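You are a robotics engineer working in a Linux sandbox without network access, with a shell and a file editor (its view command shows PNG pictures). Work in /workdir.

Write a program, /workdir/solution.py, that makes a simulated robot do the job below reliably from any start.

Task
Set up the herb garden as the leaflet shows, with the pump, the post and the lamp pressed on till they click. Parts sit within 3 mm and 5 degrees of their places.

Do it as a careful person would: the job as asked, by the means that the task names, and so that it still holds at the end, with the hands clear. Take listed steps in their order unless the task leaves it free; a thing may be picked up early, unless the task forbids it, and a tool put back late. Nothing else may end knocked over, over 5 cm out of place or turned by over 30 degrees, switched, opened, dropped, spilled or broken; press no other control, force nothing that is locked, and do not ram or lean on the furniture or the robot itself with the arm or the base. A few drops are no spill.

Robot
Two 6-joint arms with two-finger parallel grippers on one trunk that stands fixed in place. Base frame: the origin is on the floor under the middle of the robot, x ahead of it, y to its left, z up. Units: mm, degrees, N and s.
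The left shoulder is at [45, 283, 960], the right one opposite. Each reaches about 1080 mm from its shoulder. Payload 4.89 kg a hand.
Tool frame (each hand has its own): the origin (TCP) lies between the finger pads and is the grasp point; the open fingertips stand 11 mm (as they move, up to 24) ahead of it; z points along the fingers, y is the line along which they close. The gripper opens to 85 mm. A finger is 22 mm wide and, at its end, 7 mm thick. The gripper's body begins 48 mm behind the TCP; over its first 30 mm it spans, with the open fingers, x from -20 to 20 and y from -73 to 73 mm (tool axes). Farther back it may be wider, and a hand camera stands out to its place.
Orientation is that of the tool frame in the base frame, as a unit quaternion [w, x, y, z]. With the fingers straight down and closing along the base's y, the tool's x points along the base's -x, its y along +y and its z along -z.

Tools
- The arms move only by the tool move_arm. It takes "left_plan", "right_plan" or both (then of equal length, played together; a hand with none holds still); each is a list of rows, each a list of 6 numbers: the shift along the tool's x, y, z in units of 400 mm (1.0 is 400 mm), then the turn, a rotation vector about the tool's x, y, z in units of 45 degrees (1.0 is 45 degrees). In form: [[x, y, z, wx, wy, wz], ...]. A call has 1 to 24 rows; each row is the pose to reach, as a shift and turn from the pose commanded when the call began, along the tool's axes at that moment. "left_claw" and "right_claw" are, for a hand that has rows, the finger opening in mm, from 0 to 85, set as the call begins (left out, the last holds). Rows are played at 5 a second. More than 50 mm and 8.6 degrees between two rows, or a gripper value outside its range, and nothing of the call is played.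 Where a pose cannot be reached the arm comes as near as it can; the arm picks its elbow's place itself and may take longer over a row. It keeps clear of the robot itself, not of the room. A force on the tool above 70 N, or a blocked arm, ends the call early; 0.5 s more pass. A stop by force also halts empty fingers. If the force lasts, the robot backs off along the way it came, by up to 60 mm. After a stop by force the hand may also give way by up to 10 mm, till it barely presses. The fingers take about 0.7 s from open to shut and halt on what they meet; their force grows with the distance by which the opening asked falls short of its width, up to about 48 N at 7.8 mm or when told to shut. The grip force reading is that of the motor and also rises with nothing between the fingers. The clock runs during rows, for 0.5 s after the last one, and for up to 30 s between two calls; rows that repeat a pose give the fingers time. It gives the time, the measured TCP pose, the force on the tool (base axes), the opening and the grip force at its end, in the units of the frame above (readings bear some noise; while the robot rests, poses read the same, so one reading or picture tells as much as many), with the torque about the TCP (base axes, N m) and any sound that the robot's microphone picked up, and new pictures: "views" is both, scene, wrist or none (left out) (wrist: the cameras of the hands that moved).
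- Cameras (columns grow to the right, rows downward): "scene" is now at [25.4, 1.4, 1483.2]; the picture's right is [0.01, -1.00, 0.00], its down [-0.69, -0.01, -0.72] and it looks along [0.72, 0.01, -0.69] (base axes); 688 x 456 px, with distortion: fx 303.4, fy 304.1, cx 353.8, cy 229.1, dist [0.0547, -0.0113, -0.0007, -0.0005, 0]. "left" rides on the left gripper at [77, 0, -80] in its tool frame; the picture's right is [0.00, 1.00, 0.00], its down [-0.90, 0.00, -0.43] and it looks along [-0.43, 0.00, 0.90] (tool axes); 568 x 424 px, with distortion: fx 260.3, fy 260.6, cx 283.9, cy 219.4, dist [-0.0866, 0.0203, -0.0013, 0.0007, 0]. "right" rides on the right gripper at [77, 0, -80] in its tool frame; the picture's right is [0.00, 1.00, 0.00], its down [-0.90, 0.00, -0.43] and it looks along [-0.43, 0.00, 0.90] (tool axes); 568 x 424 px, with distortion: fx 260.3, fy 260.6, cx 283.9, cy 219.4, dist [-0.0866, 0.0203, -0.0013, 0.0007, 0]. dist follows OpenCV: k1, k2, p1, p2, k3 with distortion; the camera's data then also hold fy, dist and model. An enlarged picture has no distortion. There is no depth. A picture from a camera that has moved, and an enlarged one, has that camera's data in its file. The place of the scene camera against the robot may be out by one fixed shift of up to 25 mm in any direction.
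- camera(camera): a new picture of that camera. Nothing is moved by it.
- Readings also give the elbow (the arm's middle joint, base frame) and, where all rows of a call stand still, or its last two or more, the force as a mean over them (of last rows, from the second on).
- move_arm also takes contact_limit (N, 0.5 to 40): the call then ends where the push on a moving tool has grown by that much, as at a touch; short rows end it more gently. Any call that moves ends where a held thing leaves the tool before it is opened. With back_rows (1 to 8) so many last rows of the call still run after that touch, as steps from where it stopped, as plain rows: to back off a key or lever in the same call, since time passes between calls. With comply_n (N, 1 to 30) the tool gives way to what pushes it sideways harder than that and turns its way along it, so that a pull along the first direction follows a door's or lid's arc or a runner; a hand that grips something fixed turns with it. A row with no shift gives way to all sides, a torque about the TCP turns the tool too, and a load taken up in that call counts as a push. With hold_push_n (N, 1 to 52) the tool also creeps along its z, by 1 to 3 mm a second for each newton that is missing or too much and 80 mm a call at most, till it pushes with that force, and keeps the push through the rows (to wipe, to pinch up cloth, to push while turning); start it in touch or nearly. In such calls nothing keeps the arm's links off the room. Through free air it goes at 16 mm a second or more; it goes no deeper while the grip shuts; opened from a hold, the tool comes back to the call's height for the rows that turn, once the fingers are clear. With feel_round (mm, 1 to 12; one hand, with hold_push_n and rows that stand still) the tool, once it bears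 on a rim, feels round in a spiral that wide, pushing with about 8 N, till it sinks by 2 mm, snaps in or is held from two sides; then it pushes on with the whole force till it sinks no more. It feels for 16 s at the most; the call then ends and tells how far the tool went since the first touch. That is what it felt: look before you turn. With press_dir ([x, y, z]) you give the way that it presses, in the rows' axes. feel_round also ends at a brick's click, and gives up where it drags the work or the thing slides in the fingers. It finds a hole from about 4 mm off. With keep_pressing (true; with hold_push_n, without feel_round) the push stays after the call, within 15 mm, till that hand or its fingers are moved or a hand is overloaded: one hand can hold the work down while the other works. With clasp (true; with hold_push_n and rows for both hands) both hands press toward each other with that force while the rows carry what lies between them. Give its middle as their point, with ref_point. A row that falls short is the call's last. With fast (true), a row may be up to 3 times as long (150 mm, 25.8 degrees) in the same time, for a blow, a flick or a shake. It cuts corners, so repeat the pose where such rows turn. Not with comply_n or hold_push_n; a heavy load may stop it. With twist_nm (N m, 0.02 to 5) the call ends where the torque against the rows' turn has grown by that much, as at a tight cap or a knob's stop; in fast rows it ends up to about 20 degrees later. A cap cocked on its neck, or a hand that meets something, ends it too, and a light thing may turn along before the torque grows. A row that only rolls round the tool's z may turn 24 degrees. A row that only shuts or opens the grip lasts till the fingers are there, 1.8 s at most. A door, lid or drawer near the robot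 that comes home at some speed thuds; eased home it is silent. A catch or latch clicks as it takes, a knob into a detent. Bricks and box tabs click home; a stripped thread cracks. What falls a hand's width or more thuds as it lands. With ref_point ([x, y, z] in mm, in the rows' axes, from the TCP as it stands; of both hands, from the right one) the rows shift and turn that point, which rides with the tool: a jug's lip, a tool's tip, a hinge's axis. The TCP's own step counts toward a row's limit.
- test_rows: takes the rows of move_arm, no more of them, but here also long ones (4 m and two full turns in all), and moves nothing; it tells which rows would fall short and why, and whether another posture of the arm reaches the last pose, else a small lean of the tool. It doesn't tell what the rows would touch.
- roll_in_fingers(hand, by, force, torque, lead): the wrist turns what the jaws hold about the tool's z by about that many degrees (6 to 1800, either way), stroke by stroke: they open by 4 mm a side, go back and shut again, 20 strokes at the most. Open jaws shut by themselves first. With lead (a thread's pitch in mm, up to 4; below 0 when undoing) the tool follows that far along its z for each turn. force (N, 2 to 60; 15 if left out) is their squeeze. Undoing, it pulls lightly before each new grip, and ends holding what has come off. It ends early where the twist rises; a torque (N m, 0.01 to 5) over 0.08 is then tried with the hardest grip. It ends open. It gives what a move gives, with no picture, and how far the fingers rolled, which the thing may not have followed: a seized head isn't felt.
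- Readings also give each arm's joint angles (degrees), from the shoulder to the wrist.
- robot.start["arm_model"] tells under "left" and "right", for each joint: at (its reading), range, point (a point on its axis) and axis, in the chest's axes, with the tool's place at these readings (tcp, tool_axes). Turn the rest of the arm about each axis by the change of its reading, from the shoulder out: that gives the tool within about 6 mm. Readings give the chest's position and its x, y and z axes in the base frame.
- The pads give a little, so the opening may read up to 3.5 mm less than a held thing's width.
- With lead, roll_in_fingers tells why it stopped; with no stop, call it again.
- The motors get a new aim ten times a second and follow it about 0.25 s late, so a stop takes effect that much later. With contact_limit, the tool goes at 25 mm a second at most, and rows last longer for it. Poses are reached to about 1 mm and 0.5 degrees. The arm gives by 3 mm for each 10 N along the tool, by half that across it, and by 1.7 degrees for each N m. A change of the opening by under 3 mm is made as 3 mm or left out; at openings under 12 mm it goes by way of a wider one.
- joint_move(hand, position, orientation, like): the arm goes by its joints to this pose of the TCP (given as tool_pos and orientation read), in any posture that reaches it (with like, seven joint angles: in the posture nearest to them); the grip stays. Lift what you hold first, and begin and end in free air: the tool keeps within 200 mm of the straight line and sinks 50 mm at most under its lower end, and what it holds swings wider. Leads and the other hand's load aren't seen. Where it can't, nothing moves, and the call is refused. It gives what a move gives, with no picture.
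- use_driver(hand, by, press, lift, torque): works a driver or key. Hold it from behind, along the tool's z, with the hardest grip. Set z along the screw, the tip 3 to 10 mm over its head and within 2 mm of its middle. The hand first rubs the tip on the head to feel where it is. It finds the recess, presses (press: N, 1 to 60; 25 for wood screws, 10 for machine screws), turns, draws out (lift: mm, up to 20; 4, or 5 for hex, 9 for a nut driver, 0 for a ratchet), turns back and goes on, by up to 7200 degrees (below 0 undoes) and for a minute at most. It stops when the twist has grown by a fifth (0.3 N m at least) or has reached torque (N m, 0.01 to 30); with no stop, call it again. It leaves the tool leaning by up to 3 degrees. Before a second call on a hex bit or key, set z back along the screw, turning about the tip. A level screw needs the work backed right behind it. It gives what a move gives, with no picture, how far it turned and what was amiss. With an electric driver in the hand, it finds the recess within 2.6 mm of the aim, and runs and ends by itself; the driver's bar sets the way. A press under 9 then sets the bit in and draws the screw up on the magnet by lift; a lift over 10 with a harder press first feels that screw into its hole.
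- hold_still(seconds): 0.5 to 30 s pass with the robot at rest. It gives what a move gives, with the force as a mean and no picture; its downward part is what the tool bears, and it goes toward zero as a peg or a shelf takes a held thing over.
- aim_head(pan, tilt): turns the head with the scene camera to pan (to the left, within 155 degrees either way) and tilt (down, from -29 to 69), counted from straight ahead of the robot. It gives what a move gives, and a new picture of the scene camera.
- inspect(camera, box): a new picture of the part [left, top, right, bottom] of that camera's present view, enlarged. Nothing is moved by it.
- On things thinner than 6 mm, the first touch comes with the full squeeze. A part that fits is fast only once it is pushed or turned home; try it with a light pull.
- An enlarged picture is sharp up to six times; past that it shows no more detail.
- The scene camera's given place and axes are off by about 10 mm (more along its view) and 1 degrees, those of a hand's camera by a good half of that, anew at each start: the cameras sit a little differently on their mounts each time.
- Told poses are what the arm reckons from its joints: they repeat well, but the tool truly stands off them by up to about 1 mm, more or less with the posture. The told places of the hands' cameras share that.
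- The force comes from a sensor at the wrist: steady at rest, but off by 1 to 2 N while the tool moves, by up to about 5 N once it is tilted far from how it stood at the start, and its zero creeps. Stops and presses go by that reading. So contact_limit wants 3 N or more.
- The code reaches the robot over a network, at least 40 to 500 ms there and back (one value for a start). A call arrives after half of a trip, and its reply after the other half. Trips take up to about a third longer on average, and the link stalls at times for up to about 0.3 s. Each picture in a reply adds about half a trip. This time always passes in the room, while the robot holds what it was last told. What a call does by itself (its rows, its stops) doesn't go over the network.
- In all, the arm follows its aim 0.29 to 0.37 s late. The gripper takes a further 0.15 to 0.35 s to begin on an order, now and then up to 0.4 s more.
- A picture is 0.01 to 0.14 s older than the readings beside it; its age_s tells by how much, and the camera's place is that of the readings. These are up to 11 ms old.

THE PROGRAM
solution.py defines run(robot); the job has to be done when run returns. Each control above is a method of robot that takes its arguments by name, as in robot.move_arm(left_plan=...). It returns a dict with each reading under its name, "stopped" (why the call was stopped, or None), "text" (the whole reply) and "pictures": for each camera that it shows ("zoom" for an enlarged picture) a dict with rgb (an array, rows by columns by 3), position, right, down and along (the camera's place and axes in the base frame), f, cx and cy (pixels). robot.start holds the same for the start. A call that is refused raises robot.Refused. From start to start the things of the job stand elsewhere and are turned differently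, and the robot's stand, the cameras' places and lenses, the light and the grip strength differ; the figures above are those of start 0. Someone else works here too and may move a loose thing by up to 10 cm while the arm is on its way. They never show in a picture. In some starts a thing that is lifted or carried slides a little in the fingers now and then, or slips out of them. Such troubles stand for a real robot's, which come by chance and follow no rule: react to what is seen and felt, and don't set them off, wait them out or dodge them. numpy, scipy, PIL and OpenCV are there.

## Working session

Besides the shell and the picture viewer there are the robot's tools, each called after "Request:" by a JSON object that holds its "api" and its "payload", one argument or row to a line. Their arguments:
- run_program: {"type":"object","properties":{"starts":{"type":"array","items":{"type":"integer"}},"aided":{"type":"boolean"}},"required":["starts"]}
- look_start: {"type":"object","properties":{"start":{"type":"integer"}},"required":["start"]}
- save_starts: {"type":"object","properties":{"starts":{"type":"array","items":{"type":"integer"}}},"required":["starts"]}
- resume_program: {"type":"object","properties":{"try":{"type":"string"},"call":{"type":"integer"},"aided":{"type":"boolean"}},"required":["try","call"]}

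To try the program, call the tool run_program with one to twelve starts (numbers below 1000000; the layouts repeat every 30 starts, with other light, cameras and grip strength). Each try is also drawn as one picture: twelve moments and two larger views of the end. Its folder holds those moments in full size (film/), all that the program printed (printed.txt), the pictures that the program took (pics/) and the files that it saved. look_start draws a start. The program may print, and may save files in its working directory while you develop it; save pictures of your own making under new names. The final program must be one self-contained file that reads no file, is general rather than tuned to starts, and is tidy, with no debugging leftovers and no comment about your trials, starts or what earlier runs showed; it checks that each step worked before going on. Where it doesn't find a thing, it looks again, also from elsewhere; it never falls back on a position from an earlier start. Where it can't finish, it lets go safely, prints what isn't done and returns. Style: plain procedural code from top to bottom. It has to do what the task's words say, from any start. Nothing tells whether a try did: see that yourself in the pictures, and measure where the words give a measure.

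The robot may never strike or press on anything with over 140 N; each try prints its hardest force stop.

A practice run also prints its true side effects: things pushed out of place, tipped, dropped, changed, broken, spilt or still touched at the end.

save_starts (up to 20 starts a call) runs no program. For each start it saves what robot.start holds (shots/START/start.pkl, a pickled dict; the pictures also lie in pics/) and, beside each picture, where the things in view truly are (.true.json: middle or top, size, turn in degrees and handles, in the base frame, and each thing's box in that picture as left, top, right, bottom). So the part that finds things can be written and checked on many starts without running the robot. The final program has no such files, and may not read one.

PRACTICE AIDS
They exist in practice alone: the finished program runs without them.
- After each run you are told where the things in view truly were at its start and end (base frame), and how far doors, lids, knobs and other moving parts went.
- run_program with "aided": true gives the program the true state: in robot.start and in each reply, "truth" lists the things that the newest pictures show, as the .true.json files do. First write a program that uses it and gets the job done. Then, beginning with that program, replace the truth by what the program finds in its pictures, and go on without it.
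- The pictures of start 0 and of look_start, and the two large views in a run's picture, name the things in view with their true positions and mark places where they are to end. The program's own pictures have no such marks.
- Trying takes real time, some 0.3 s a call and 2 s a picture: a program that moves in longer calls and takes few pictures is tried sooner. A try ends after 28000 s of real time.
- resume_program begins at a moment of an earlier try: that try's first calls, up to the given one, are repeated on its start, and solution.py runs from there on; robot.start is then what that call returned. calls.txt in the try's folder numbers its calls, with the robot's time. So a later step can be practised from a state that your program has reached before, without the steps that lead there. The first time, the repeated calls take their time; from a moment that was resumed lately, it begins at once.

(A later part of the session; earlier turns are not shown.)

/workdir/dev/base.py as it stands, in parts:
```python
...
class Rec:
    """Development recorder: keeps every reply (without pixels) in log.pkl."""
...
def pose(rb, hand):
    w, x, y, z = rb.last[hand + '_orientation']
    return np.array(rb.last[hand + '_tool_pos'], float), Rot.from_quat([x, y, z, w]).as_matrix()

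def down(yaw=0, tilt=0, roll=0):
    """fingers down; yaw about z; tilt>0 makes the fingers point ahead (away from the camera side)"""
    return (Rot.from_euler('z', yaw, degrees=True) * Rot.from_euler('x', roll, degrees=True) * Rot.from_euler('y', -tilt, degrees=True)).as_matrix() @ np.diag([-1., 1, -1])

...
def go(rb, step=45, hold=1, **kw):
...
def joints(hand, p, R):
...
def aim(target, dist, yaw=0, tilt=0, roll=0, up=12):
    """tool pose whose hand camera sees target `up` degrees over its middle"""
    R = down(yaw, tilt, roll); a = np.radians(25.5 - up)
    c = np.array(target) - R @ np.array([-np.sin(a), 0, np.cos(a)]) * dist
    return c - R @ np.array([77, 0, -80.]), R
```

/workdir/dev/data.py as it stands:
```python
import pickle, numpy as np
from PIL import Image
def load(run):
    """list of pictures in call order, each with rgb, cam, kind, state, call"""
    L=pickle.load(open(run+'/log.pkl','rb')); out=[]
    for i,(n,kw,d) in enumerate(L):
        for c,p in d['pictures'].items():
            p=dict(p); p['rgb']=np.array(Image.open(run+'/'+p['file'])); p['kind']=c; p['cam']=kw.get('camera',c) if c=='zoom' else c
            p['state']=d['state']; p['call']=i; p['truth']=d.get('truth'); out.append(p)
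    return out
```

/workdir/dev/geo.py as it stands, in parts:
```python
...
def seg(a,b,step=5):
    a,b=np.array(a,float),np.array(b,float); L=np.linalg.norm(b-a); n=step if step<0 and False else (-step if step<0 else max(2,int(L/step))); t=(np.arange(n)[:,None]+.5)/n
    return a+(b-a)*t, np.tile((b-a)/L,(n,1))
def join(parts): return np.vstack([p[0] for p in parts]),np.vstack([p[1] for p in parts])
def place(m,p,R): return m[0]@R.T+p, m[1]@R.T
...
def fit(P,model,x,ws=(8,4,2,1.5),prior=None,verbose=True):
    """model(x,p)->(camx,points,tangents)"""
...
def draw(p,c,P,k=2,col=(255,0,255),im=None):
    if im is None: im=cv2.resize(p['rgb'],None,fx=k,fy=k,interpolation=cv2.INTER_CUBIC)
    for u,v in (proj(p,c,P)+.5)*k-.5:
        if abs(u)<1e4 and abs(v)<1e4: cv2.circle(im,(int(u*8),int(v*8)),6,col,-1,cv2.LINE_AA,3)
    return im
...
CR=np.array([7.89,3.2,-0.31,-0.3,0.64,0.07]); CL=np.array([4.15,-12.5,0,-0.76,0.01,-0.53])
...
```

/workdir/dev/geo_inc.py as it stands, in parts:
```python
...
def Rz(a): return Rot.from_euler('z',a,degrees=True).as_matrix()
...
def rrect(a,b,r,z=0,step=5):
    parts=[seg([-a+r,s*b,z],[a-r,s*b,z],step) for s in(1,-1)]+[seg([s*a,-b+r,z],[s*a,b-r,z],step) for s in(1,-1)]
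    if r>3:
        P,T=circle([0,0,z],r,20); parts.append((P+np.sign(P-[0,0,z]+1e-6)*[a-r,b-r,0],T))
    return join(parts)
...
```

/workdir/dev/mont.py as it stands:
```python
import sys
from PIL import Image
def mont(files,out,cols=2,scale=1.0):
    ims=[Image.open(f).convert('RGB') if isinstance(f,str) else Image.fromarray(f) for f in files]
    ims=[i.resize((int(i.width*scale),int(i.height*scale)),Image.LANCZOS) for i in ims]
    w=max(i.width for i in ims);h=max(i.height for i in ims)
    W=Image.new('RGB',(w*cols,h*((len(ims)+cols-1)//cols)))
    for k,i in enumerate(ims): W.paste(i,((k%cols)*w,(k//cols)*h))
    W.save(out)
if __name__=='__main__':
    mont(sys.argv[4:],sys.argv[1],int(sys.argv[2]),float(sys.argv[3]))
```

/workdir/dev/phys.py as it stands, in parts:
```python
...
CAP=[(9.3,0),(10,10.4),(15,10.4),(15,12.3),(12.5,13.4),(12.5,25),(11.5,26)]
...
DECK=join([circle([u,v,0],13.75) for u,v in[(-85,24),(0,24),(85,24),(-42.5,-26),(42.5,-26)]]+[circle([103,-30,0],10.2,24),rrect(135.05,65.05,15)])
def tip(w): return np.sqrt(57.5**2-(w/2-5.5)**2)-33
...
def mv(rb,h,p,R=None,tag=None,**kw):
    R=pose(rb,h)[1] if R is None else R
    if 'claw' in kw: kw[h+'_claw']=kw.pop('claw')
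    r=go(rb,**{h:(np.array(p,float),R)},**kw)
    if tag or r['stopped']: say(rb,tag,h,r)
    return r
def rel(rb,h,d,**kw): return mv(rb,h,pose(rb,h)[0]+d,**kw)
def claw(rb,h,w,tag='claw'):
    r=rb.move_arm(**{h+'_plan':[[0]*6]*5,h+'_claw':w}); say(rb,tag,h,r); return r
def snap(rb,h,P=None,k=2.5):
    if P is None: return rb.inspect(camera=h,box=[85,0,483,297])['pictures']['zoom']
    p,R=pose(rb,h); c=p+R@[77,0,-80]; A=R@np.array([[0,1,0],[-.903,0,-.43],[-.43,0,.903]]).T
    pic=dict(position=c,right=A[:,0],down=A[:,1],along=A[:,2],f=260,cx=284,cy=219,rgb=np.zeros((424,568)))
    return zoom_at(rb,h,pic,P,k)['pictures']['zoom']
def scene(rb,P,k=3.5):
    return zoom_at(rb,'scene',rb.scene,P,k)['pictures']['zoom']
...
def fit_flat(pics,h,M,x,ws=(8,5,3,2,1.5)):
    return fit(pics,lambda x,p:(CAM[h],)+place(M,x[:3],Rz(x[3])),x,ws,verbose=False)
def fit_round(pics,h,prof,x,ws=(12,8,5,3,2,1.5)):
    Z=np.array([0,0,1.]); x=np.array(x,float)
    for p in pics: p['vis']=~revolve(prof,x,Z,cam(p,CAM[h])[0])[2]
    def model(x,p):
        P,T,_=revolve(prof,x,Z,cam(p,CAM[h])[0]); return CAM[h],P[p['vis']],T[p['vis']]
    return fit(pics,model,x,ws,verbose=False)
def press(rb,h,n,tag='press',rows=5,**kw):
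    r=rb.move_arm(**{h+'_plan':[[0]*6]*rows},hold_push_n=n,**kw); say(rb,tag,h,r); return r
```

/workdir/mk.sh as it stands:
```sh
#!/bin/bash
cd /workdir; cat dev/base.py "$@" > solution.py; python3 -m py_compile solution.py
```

View /workdir/v/a.png

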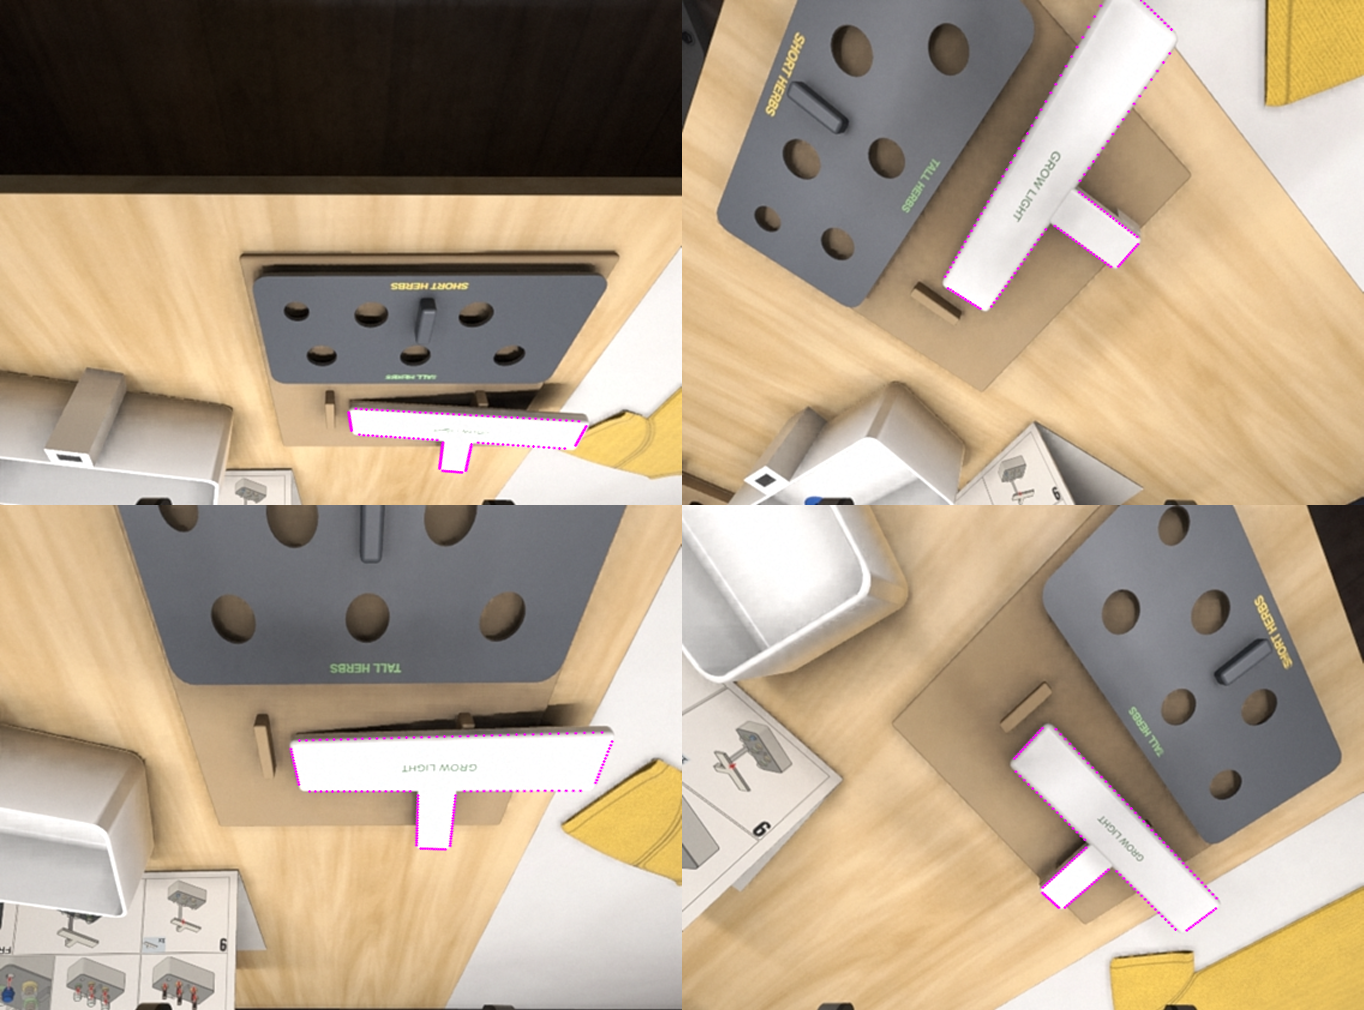

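```bash
cd /workdir && cat > dev/e7.py <<'EOF'
def run(robot):
    rb=Rec(robot); rb.scene=rb.camera(camera='scene')['pictures']['scene']; L,R='left','right'
    d=np.array([693.95,369.71,754.03]); D=Rz(-89.22); c=np.array([760.79,60.47,823.62]); T=Rz(75.23)
    g=d+D@[0,-26,2.5+tip(38)]; G=down(-89.22)
    mv(rb,L,g+[0,0,200],G,claw=55); mv(rb,L,g+[0,0,30],G); mv(rb,L,g,G,step=10,hold=2); claw(rb,L,0)
    rel(rb,L,[0,0,30],step=5,hold=3,tag='lift'); rel(rb,L,[0,0,100],hold=3); snap(rb,L)
    g=c+T@[0,-26,2.5+tip(38)+3]; G=down(75.23)
    mv(rb,L,g+[0,0,90],G,step=25); mv(rb,L,g+[0,0,30],G,hold=3,tag='over'); scene(rb,c,5); snap(rb,L)
    mv(rb,L,g-[0,0,6],G,step=4,contact_limit=6,tag='down %.1f'%g[2]); press(rb,L,8); claw(rb,L,55); rel(rb,L,[0,0,100])
    go(rb,left=([480,480,1100],down()),right=aim(c,280,30,10,0),hold=3); P=[snap(rb,R)]
    mv(rb,R,*aim(c,260,-20,10,0),hold=3); P.append(snap(rb,R)); scene(rb,c,5)
    x=fit_flat(P,R,DECK,[*(c+[0,0,3]),75],(16,12,8,5,3,2,1.5)); print('deck on tank',x); c=x[:3]; T=Rz(x[3])
    p=np.array([942,-181,730.]); P=[]
    for yaw in(10,70):
        mv(rb,R,*aim(p+[0,0,15],300,yaw,15,0),hold=3); P.append(snap(rb,R,p+[0,0,15],5))
    p=fit_round(P,R,CAP,p,(24,16,12,8,5,3,2)); print('cap',p)
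    G=down(90); gz=14.5+tip(25); p[2]=729
    mv(rb,R,p+[0,0,250],G,claw=40); mv(rb,R,p+[0,0,gz+30],G); mv(rb,R,p+[0,0,gz],G,step=10,hold=2,tag='at'); claw(rb,R,20)
    rel(rb,R,[0,0,30],step=5,hold=3,tag='lift'); rel(rb,R,[0,0,230]); snap(rb,R,pose(rb,R)[0]-[0,0,30],2.5)
    s=c+T@[103,-30,-10.4]
    mv(rb,R,[s[0],s[1],1000],G); mv(rb,R,s+[0,0,gz+25],G,step=25,hold=3,tag='over'); snap(rb,R,s+[0,0,10],2.5)
    mv(rb,R,s+[0,0,gz-5],G,step=4,contact_limit=4,tag='touch %.1f'%(s[2]+gz))
    for n in(8,15): press(rb,R,n,rows=6)
    claw(rb,R,36); rel(rb,R,[0,0,80],hold=3); snap(rb,R,s+[0,0,10],2.5)
    p=np.array([859.3,-281.7,934.]); P=[]
    mv(rb,R,[700,-100,1100],down())
    for yaw in(0,80):
        mv(rb,R,*aim(p,220,yaw,0,0),hold=3); P.append(snap(rb,R,p,5))
    x=fit_flat(P,R,rrect(10,6,0,step=2),[*p,90],(24,16,12,8,5,3,2)); print('post',x); p=x[:3]
    G=down(x[3]); g=p+[0,0,-30+tip(12)]
    mv(rb,R,g+[0,0,60],G,claw=30); mv(rb,R,g,G,step=10,hold=2,tag='at'); claw(rb,R,0)
    rel(rb,R,[0,0,50],step=5,hold=3,tag='lift'); rel(rb,R,[0,0,110],hold=3); snap(rb,R,pose(rb,R)[0]-[0,0,170],5)
    mv(rb,R,[620,-100,1100],G,hold=3); scene(rb,pose(rb,R)[0]-[0,0,180],6); scene(rb,pose(rb,R)[0]-[0,0,90],3)
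    q=pose(rb,R)[0]-[0,0,190]
    mv(rb,L,*aim(q,250,-90,50,0),hold=3); snap(rb,L,q,4); snap(rb,L)
    mv(rb,L,[480,480,1100],down())
    s=c+T@[0,80,-3]; G=down(x[3]*0+np.degrees(np.arctan2(T[1,0],T[0,0])))
    mv(rb,R,s+[0,0,250],G); mv(rb,R,s+[0,0,205],G,hold=3,tag='over'); snap(rb,R,s,6); scene(rb,s,6)
EOF
./mk.sh dev/geo_inc.py dev/phys.py dev/e7.py
```

```text
(no output)
```

Request:
{"api": "resume_program", "payload": {
  "try": "009_start0",
  "call": 44
}}

```text
start 0: the program ran to its end; ended at 184 s after 67 calls; force stops 0; side effects: herb post is still touched; picture: runs/011_start0/film.png
truly, at the start (base frame, mm): garden tank middle [845.0, 36.0, 777.0], turned 75.0 degrees; planting deck middle [694.0, 370.0, 756.0], turned -90.0 degrees; green pod basket middle [674.0, -124.0, 759.0], turned 80.0 degrees; peat plug middle [730.0, -172.0, 767.0], turned -90.0 degrees; pod dome middle [792.0, -172.0, 765.0], turned -90.0 degrees; green pod basket middle [607.0, -215.0, 759.0], turned 178.0 degrees; peat plug middle [730.0, -226.0, 767.0], turned -90.0 degrees; pod dome middle [616.0, -334.0, 747.0], turned -91.0 degrees; green pod basket middle [675.0, -334.0, 764.0], turned -90.0 degrees; peat plug middle [730.0, -280.0, 767.0], turned -90.0 degrees; pod dome middle [792.0, -280.0, 765.0], turned -90.0 degrees; yellow pod basket middle [675.0, -226.0, 764.0], turned -90.0 degrees; peat plug middle [730.0, -334.0, 767.0], turned -90.0 degrees; pod dome middle [954.0, -253.0, 747.0], turned 38.0 degrees; yellow pod basket middle [646.0, -438.0, 759.0], turned -36.0 degrees; peat plug middle [730.0, -388.0, 767.0], turned -90.0 degrees
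truly, at the end (base frame, mm): garden tank middle [747.0, 64.0, 777.0], turned 75.0 degrees; planting deck middle [761.0, 60.0, 831.0], turned 75.0 degrees; green pod basket middle [674.0, -124.0, 759.0], turned 80.0 degrees; peat plug middle [730.0, -172.0, 767.0], turned -90.0 degrees; pod dome middle [792.0, -172.0, 765.0], turned -90.0 degrees; green pod basket middle [607.0, -215.0, 759.0], turned 178.0 degrees; peat plug middle [730.0, -226.0, 767.0], turned -90.0 degrees; yellow pod basket middle [675.0, -226.0, 764.0], turned -90.0 degrees; pod dome middle [954.0, -253.0, 747.0], turned 38.0 degrees; filler stopper middle [978.0, 32.0, 744.0], turned 135.0 degrees; water pump middle [762.0, -43.0, 776.0], turned -90.0 degrees; lamp post middle [685.0, 80.0, 935.0], turned -105.0 degrees; lamp hood middle [850.0, 437.0, 756.0], turned -83.0 degrees; flat carton insert middle [769.0, 370.0, 744.0], turned -90.0 degrees
5 claw t 86.8 [667.9, 369.2, 779.3] F [0.15, 0.02, 0.26] M [-0.17, 0.11, -0.01] w 38.1 47.1  
6 lift t 89.2 [667.2, 369.3, 809.2] F [0.18, -0.31, -1.45] M [0.06, 0.06, -0.01] w 38.1 47.7  
10 over t 97.9 [785.8, 52.9, 881.9] F [0.16, 0.11, -1.62] M [-0.09, -0.03, 0.0] w 38.1 47.3  
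13 down 852.0 t 100.6 [786.6, 54.0, 854.4] F [0.2, 0.4, -0.5] M [-0.06, -0.05, 0.01] w 38.1 47.6 stopped in row 10 (left hand): the force on the tool changed by as much as was asked; the commanded pose now lies on the row's line, as far along as the tool got 
14 press t 102.2 [787.5, 54.1, 854.2] F [-0.53, 0.46, 5.4] M [0.08, -0.29, -0.03] w 38.1 47.0  
15 claw t 104.7 [787.4, 54.1, 854.2] F [-0.39, 0.16, 0.01] M [-0.04, -0.07, 0.01] w 55.2 0.1  
deck on tank [759.96  58.54 829.15  74.93]
cap [ 941.06 -180.43  731.75]
28 at t 124.0 [941.6, -180.1, 767.9] F [0.07, 0.12, 0.28] M [-0.01, 0.02, 0.0] w 39.9 0.1  
29 claw t 126.1 [941.4, -180.2, 768.1] F [-0.4, 0.01, 0.84] M [-0.05, -0.04, 0.0] w 24.9 23.9  
30 lift t 128.6 [940.9, -180.3, 798.0] F [-0.1, 0.14, 0.17] M [-0.06, -0.04, 0.0] w 24.9 22.9  
34 over t 132.6 [873.4, -14.2, 904.4] F [0.1, 0.1, 0.2] M [-0.02, 0.0, 0.0] w 24.9 22.9  {'right hand out of reach, approached as far as the arm can': 'row 4 (row 4: joint 3 at its end (1 is at the shoulder); short by 12.0 mm and 0.0 degrees)'}
40 touch 857.3 t 142.6 [831.4, 80.7, 871.2] F [-0.4, -0.3, 0.1] M [0.05, -0.07, 0.0] w 25.2 22.8  {'right hand out of reach, approached as far as the arm can': 'row 4 (row 4: joint 3 at its end (1 is at the shoulder); short by 5.0 mm and 0.0 degrees)'}
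41 press t 144.5 [831.2, 80.4, 867.4] F [-1.19, -0.03, 6.63] M [0.05, 0.04, 0.0] w 24.9 23.3  
42 press t 146.3 [831.3, 80.3, 867.4] F [-2.03, 0.02, 13.67] M [0.01, 0.08, 0.0] w 24.9 23.0  
43 claw t 148.8 [831.3, 80.2, 867.4] F [-0.48, -0.07, 0.62] M [0.0, -0.07, 0.01] w 35.7 0.1  
post [ 859.39 -281.46  934.6    90.17]
52 at t 162.6 [859.2, -281.5, 929.2] F [-0.42, 0.11, 0.29] M [-0.01, -0.07, 0.01] w 29.7 0.0  
53 claw t 164.9 [859.2, -281.5, 929.2] F [-0.54, 0.05, 0.45] M [-0.03, -0.05, 0.01] w 12.0 48.0  
54 lift t 168.1 [859.7, -281.4, 979.4] F [-0.4, -0.2, -0.27] M [0.01, -0.03, -0.01] w 12.0 47.6  
65 over t 184.1 [683.7, 78.7, 1031.8] F [-0.32, 0.31, -0.34] M [-0.07, -0.04, 0.01] w 12.0 47.6
```

```bash
cd /workdir && rm -f v/a.png; r=runs/011_start0; ls $r/p[01]*zoom* | xargs -n1 basename | tr '\n' ' '; python3 dev/mont.py v/a.png 4 0.8 $r/p011_zoom.png $r/p021_zoom.png $r/p035_zoom.png $r/p045_zoom.png $r/p050_zoom.png $(ls $r/p[01]*zoom* | tail -n 7) 2>&1 | tail -1
```

```text
p008_zoom.png p011_zoom.png p012_zoom.png p018_zoom.png p020_zoom.png p021_zoom.png p023_zoom.png p025_zoom.png p032_zoom.png p035_zoom.png p045_zoom.png p048_zoom.png p050_zoom.png p056_zoom.png p058_zoom.png p059_zoom.png p061_zoom.png p062_zoom.png p066_zoom.png p067_zoom.png 
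```

View /workdir/v/a.png

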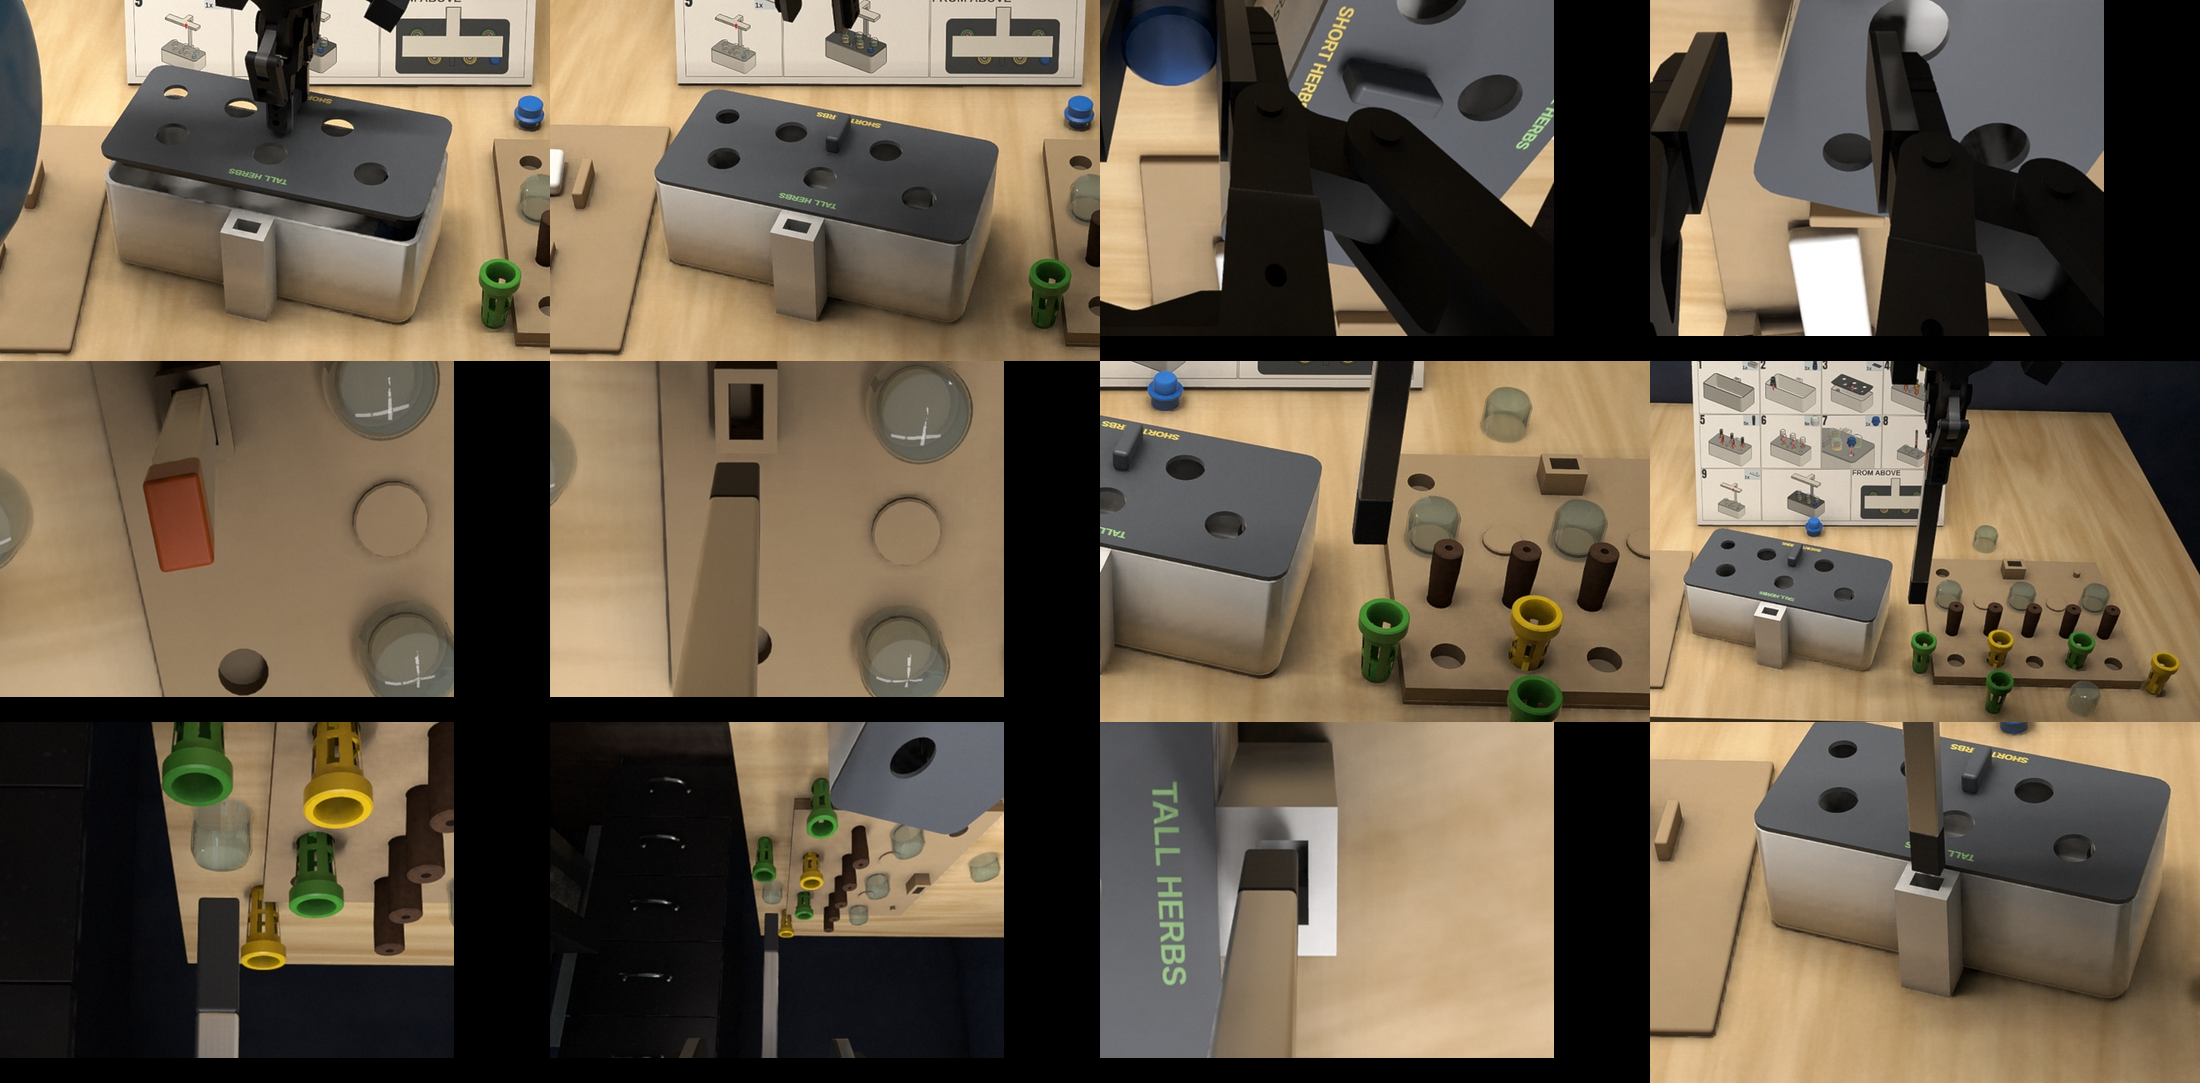

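```bash
cd /workdir
cat > dev/e8.py <<'EOF'
def run(robot):
    rb=Rec(robot); rb.scene=rb.camera(camera='scene')['pictures']['scene']; L,R='left','right'
    rel(rb,R,[0,0,-14],step=2,contact_limit=4,tag='touch')
    r=press(rb,R,25,feel_round=4,rows=3); print(r['text'][:400])
    r=press(rb,R,25,rows=6); r=press(rb,R,40,rows=6)
    claw(rb,R,30); rel(rb,R,[0,0,80],hold=3); s=np.array([683.2,81,825]); snap(rb,R,s+[0,0,170],5); scene(rb,s+[0,0,80],3)
    mv(rb,R,[500,-300,1100],down())
    o=np.array([816.05,430.76,769.6]); A=Rot.from_rotvec([9.18,3.7,-82.83],degrees=True).as_matrix()
    G=np.c_[-A[:,1],-A[:,0],-A[:,2]]; g=o+A@[0,77,tip(30)-14]
    mv(rb,L,g+[0,0,200],G,claw=50); mv(rb,L,g+A[:,2]*40,G); mv(rb,L,g,G,step=10,hold=2,tag='at'); claw(rb,L,0)
    rel(rb,L,[0,0,40],step=5,hold=3,tag='lift'); snap(rb,L); rb.camera(camera='left')
    mv(rb,L,[650,330,1050],down(),hold=3,tag='up'); snap(rb,L); rb.camera(camera='left'); scene(rb,[600,330,1030],3)
    mv(rb,L,[600,80,1200],down(-90,80),hold=3,tag='show'); snap(rb,L); q=pose(rb,L)[0]; scene(rb,q,2)
    for yaw,tilt,dist in[(90,75,200),(60,80,200),(115,80,200),(90,50,200)]:
        mv(rb,R,*aim(q+[0,-25,-10],dist,yaw,tilt,0,up=15),hold=3,tag='look'); snap(rb,R,q+[0,-25,0],4); snap(rb,R)
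    mv(rb,R,[500,-300,1100],down())
EOF
./mk.sh dev/geo_inc.py dev/phys.py dev/e8.py; tail -1 runs/011_start0/calls.txt; python3 -c "
import sys; sys.path.insert(0,'dev')
from base import *
np.set_printoptions(precision=0,suppress=True)
print(joints('left',[600,80,1200],down(-90,80)))
for yaw,tilt,dist in[(90,75,200),(60,80,200),(115,80,200),(90,50,200)]:
    a=aim(np.array([600,55,1190]),dist,yaw,tilt,0,up=15); print(a[0],joints('right',*a))
"
```

```text
111 184.3 s inspect
[  -3.    8.   97.   87.   11. -109.]
[ 600.  -47. 1259.] [  1.   7.  92. 101.  15. -88.]
[ 546.  -38. 1250.] [  6.   2. 117. 192.  37. -13.]
[ 646.  -43. 1250.] [   2.   40.   36.   10.   25. -157.]
[ 600.   -8. 1296.] [ 10.  11.  70.  93.  41. -75.]
```

```bash
cd /workdir && sed -i 's/down(-90,80)/down(-90,65)/; s/\[(90,75,200),(60,80,200),(115,80,200),(90,50,200)\]/[(90,62,210),(60,65,210),(90,35,210)]/; s/up=15/up=5/' dev/e8.py && ./mk.sh dev/geo_inc.py dev/phys.py dev/e8.py; python3 -c "
import sys; sys.path.insert(0,'dev')
from base import *
np.set_printoptions(precision=0,suppress=True)
print(joints('left',[600,80,1200],down(-90,65)))
for yaw,tilt,dist in[(90,62,210),(60,65,210),(90,35,210)]:
    a=aim(np.array([600,55,1190]),dist,yaw,tilt,0,up=5); print(a[0],joints('right',*a))
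"
```

```text
[ -1.   7.  94.  98.  25. -93.]
[ 600.  -46. 1248.] [  3.   8.  87.  99.  28. -84.]
[ 548.  -35. 1242.] [  9.  -4. 112. 161.  45. -28.]
[ 600.   -9. 1288.] [ 14.  15.  60.  85.  56. -73.]
```

Request:
{"api": "resume_program", "payload": {
  "try": "011_start0",
  "call": 111
}}

```text
start 0: the program ran to its end; ended at 249 s after 34 calls; force stops 0; side effects: herb lamp is still touched; picture: runs/012_start0/film.png
truly, at the start (base frame, mm): garden tank middle [845.0, 36.0, 777.0], turned 75.0 degrees; planting deck middle [694.0, 370.0, 756.0], turned -90.0 degrees; green pod basket middle [674.0, -124.0, 759.0], turned 80.0 degrees; peat plug middle [730.0, -172.0, 767.0], turned -90.0 degrees; pod dome middle [792.0, -172.0, 765.0], turned -90.0 degrees; green pod basket middle [607.0, -215.0, 759.0], turned 178.0 degrees; peat plug middle [730.0, -226.0, 767.0], turned -90.0 degrees; pod dome middle [616.0, -334.0, 747.0], turned -91.0 degrees; green pod basket middle [675.0, -334.0, 764.0], turned -90.0 degrees; peat plug middle [730.0, -280.0, 767.0], turned -90.0 degrees; pod dome middle [792.0, -280.0, 765.0], turned -90.0 degrees; yellow pod basket middle [675.0, -226.0, 764.0], turned -90.0 degrees; peat plug middle [730.0, -334.0, 767.0], turned -90.0 degrees; pod dome middle [954.0, -253.0, 747.0], turned 38.0 degrees; yellow pod basket middle [646.0, -438.0, 759.0], turned -36.0 degrees; peat plug middle [730.0, -388.0, 767.0], turned -90.0 degrees
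truly, at the end (base frame, mm): garden tank middle [747.0, 64.0, 777.0], turned 74.0 degrees; planting deck middle [760.0, 60.0, 831.0], turned 74.0 degrees; green pod basket middle [674.0, -124.0, 759.0], turned 80.0 degrees; peat plug middle [730.0, -172.0, 767.0], turned -90.0 degrees; pod dome middle [792.0, -172.0, 765.0], turned -90.0 degrees; green pod basket middle [607.0, -215.0, 759.0], turned 178.0 degrees; peat plug middle [730.0, -226.0, 767.0], turned -90.0 degrees; pod dome middle [616.0, -334.0, 747.0], turned -91.0 degrees; green pod basket middle [675.0, -334.0, 764.0], turned -90.0 degrees; peat plug middle [730.0, -280.0, 767.0], turned -90.0 degrees; pod dome middle [792.0, -280.0, 765.0], turned -90.0 degrees; yellow pod basket middle [675.0, -226.0, 764.0], turned -90.0 degrees; peat plug middle [730.0, -334.0, 767.0], turned -90.0 degrees; pod dome middle [954.0, -253.0, 747.0], turned 38.0 degrees; yellow pod basket middle [646.0, -438.0, 759.0], turned -36.0 degrees; peat plug middle [730.0, -388.0, 767.0], turned -90.0 degrees
2 touch t 186.5 [683.1, 79.2, 1018.0] F [-0.7, 0.2, 0.8] M [0.02, -0.01, 0.02] w 12.0 47.5  
3 press t 205.9 [682.6, 79.0, 985.4] F [-1.43, 0.04, 7.01] M [0.36, -0.09, 0.01] w 12.0 47.6  {'the right tool went since the first touch': [-0.6, 0.0, -0.2]}
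time: 205.9
left_tool_pos: [479.3, 481.1, 1104.2]
left_orientation: [0.001, 0.001, 1.0, -0.001]
left_wrist_force: [0.4, 0.2, -0.1]
left_mean force: [0.27, 0.27, -0.28]
left_moment: [-0.04, 0.06, 0.0]
left_opening: 55.2
left_gripper_force: 0.1
left_joint angles: [-26.7, -12.1, 0.0, 106.4, 94.3, 89.9, -26.9]
left_elbow: [-15.9, 373.9, 1376.2]
right_tool_pos: [682.6, 79.0, 985.4]
right_orientation: [
4 press t 207.8 [682.3, 79.4, 984.3] F [-1.38, 0.73, 21.19] M [0.11, 0.27, 0.03] w 12.0 48.3  {'heard': 'snap'}
5 press t 209.6 [682.4, 79.4, 984.3] F [-2.85, -0.29, 37.0] M [-0.01, 0.33, 0.02] w 12.0 47.6  
6 claw t 212.7 [682.5, 79.6, 984.3] F [-0.66, -0.04, 0.69] M [-0.02, -0.14, 0.02] w 29.7 0.1  
13 at t 223.8 [891.7, 438.5, 785.1] F [0.56, 0.09, 0.09] M [0.02, 0.08, 0.05] w 50.1 0.2  
14 claw t 226.0 [891.7, 438.4, 785.2] F [0.33, -0.02, 0.46] M [0.01, 0.01, 0.03] w 32.1 48.2  
15 lift t 228.9 [892.4, 438.8, 825.0] F [0.24, -0.04, -1.63] M [0.04, -0.05, 0.02] w 32.1 48.0  
18 up t 231.9 [649.6, 330.2, 1050.7] F [-0.66, -0.02, -1.14] M [0.01, -0.1, 0.01] w 32.1 47.3  
22 show t 236.3 [600.8, 80.0, 1200.4] F [0.32, -0.9, -1.39] M [0.04, 0.02, -0.18] w 32.1 47.8  
25 look t 240.5 [601.4, -46.3, 1247.6] F [-3.25, -0.98, -1.34] M [0.23, -0.24, -0.41] w 29.7 0.0  
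28 look t 242.8 [548.8, -35.1, 1243.2] F [-3.13, -0.85, -1.6] M [0.2, -0.32, -0.31] w 29.7 0.0  
31 look t 245.4 [600.8, -9.4, 1287.4] F [-1.96, -0.64, -0.33] M [0.07, -0.23, -0.14] w 29.7 0.1
```

```bash
cd /workdir && rm -f v/a.png; r=runs/012_start0; ls $r/p[01]*.png | xargs -n1 basename | tr '\n' ' '; python3 dev/mont.py v/a.png 4 0.8 $r/p009_zoom.png $r/p016_zoom.png $r/p020_left.png $r/p021_zoom.png $r/p024_zoom.png $r/p026_zoom.png $r/p027_zoom.png $r/p029_zoom.png $r/p030_zoom.png $r/p032_zoom.png $r/p033_zoom.png $r/p008_zoom.png 2>&1 | tail -1
```

```text
p000_zoom.png p001_scene.png p008_zoom.png p009_zoom.png p016_zoom.png p017_left.png p019_zoom.png p020_left.png p021_zoom.png p023_zoom.png p024_zoom.png p026_zoom.png p027_zoom.png p029_zoom.png p030_zoom.png p032_zoom.png p033_zoom.png 
```

View /workdir/v/a.png

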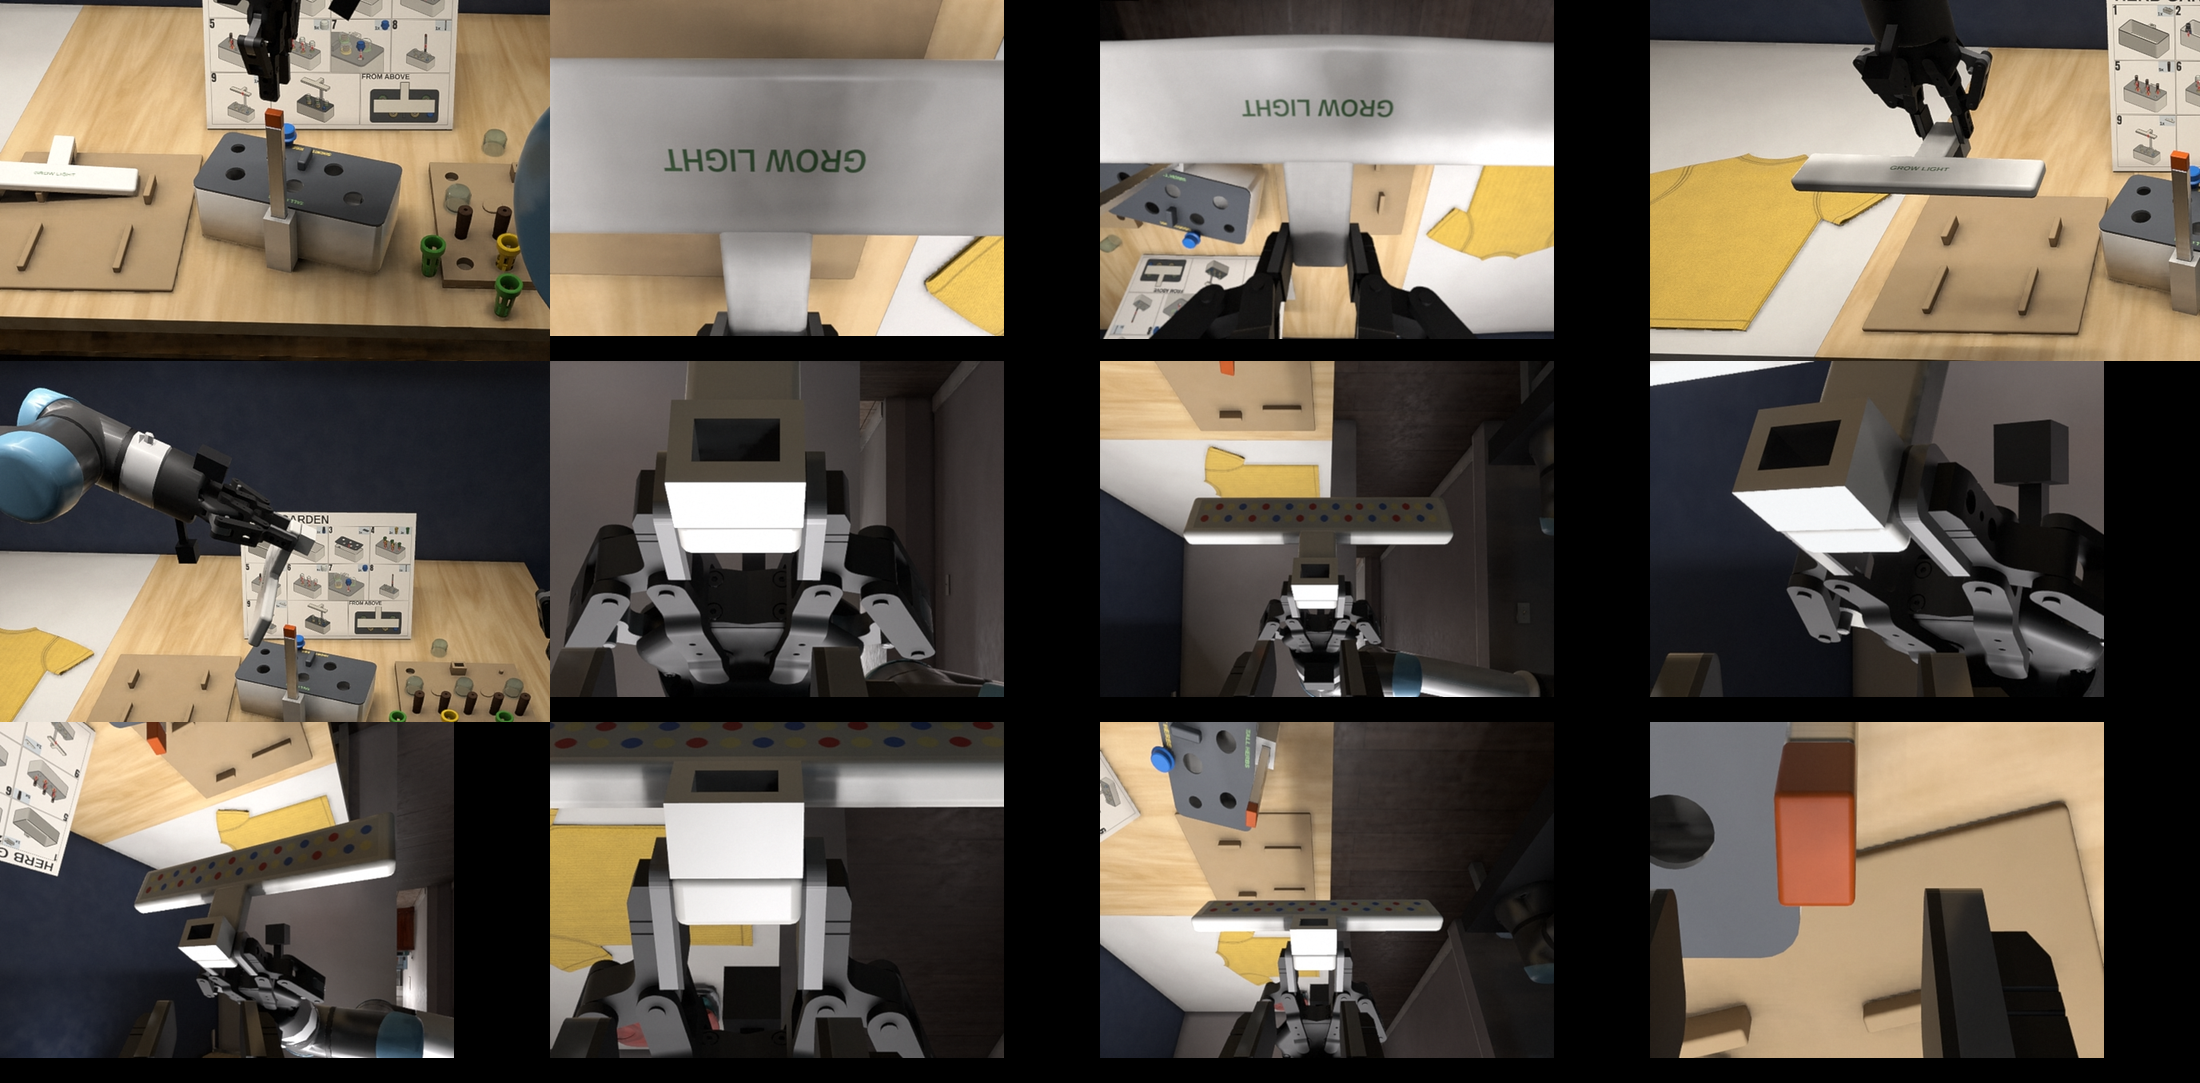

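```bash
cd /workdir && rm -f v/a.png; cat > dev/t.py <<'EOF'
from geo import *
D=load('runs/012_start0'); by={p['call']:p for p in D}
def tool(p,h):
    w,x,y,z=p['state'][h+'_orientation']; return np.array(p['state'][h+'_tool_pos']),Rot.from_quat([x,y,z,w]).as_matrix()
def rect(a,b,z,v=0,n=8): return join([seg([-a+1,v+s*b,z],[a-1,v+s*b,z],-n) for s in(1,-1)]+[seg([s*a,v-b+1,z],[s*a,v+b-1,z],-n) for s in(1,-1)])
P=[by[k] for k in(26,29,32)]
F=np.array([[0,-1,0],[-1,0,0],[0,0,-1.]]) # lamp axes in tool
def M(a,b,ha,hb,h,t): return join([rect(a,b,0),rect(ha,hb,0),seg([-a+1,b,h],[a-1,b,h],-8),seg([-a+3,b,h+t],[a-3,b,h+t],-8)]+[seg([s*a,b,1],[s*a,b,h-1],-8) for s in(1,-1)])
def m(x,p):
    o,R=tool(p,'left'); return (CR,)+place(M(*x[6:12]),o+R@x[:3],R@F@Rot.from_rotvec(x[3:6],degrees=True).as_matrix())
x=fit(P,m,[-2,0,41,0,0,0,16,12,10.2,6.2,20,12],(24,16,12,8,5,3,2)); print(x)
ims=[draw(p,CR,m(x,p)[1],k=1) for p in P]
def LAMP(a,b,w,L):
    return join([seg([-80,-b,0],[80,-b,0],-40)]+[seg([s*(w+4),b,0],[s*(60),b,0],-18) for s in(1,-1)]+[seg([s*w,b+3,0],[s*w,60,0],-20) for s in(1,-1)])
p=by[19]
def m2(x,p):
    o,R=tool(p,'left'); return (CL,)+place(LAMP(120,24.6,15,91),o+R@x[:3],R@F@Rot.from_rotvec(x[3:6],degrees=True).as_matrix())
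y=fit([p],m2,[77,0,9,0,0,0],(12,8,5,3,2),prior=np.array([.01,.01,1,1,1,.01])); print(y)
mont(ims+[draw(p,CL,m2(y,p)[1],k=1)],'v/a.png',4,.8)
EOF
python3 dev/t.py; tail -1 runs/012_start0/calls.txt
```

```text
n 282 med 0.234 [-6.69 -1.   46.52 -1.19  0.17 -0.12 16.1   9.08 10.2   9.08 20.13 13.39]
n 111 med 0.237 [77.39 -0.08 10.76  3.47  0.02  0.28]
145 248.9 s move_arm
```

View /workdir/v/a.png

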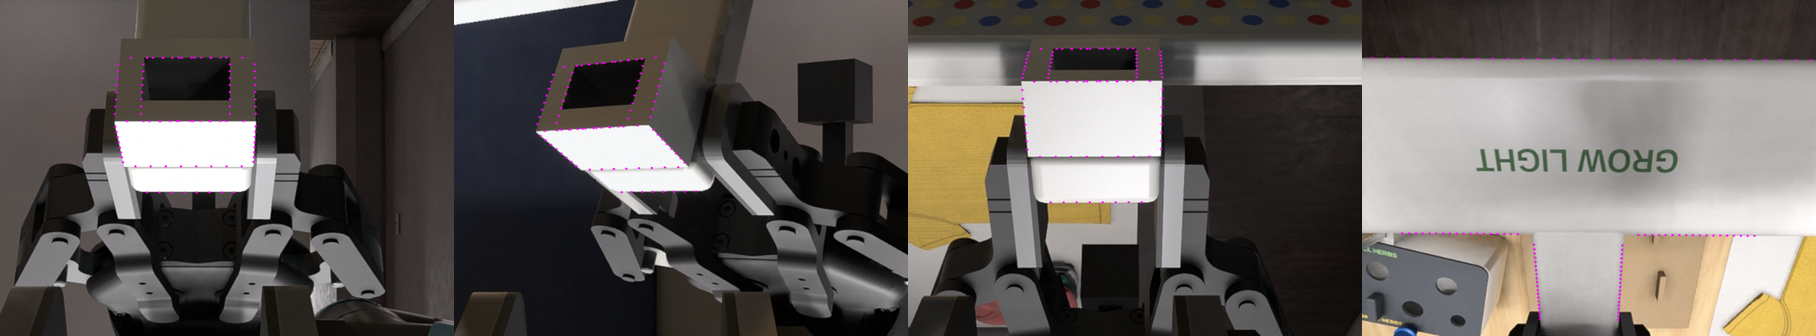

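```bash
cd /workdir && rm -f v/a.png
cat > dev/t.py <<'EOF'
from geo import *
S=(0,1,3,8,12,23); data={}
for s in S:
    D=load(f'runs/008_start{s}'); Z=[p for p in D if p['kind']=='zoom']
    data[s]=dict(left=[Z[0],Z[1],Z[4]],right=[Z[2],Z[3],Z[5]],cal=pickle.load(open(f'v/cal{s}.pkl','rb'))[:6])
pickle.dump(data,open('v/fing.pkl','wb'))
def tool(p):
    A=np.c_[p['right'],p['down'],p['along']]; a=np.radians(25.5)
    R=A@np.array([[0,1,0],[-np.cos(a),0,-np.sin(a)],[-np.sin(a),0,np.cos(a)]]); return p['position']-R@[77,0,-80],R
def tip(w): return np.sqrt(57.5**2-(w/2-5.5)**2)-33
def pads(w,t):
    y=w/2; parts=[]
    for s in(1,-1):
        parts+=[seg([-11,s*y,t-35],[-11,s*y,t-9],-14),seg([10,s*y,t],[-5,s*y,t],-8),seg([11,s*(y+.7),t],[11,s*(y+6),t],-6),seg([11,s*(y+7),t-1],[11,s*(y+7),t-10],-6),seg([-10,s*y,t-37.5],[0,s*y,t-37.5],-5)]
    return join(parts)
ims=[]
for s in(0,8):
  for p in data[s]['left']:
    w=85.2 if p['state']['left_opening']>60 else 36.1
    ims.append(draw(p,data[s]['cal'],place(pads(w,tip(w)),*tool(p))[0],k=1.2))
mont(ims,'v/a.png',3)
print(tool(p),p['state']['left_tool_pos'],p['along'],p['f'])
for s in S: print(s,data[s]['cal'])
EOF
python3 dev/t.py
```

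```text
(array([ 650.12,  330.11, 1030.22]), array([[-1.,  0.,  0.],
       [ 0.,  1.,  0.],
       [-0.,  0., -1.]])) [649.9, 329.9, 1030.0] [ 0.43 -0.   -0.9 ] 557.9
0 [  4.55 -12.24   0.33  -0.69  -0.12  -0.22]
1 [ 1.78  4.9   7.26  0.07  0.34 -0.72]
3 [ 2.79  1.14 -8.34  0.22 -0.01  0.18]
8 [ 3.47 -4.39 -6.55 -0.2  -0.11  0.15]
12 [ 2.68  1.48 10.17 -0.47 -0.18 -0.31]
23 [ 7.08  0.99 11.63 -0.09 -0.07 -0.44]
```

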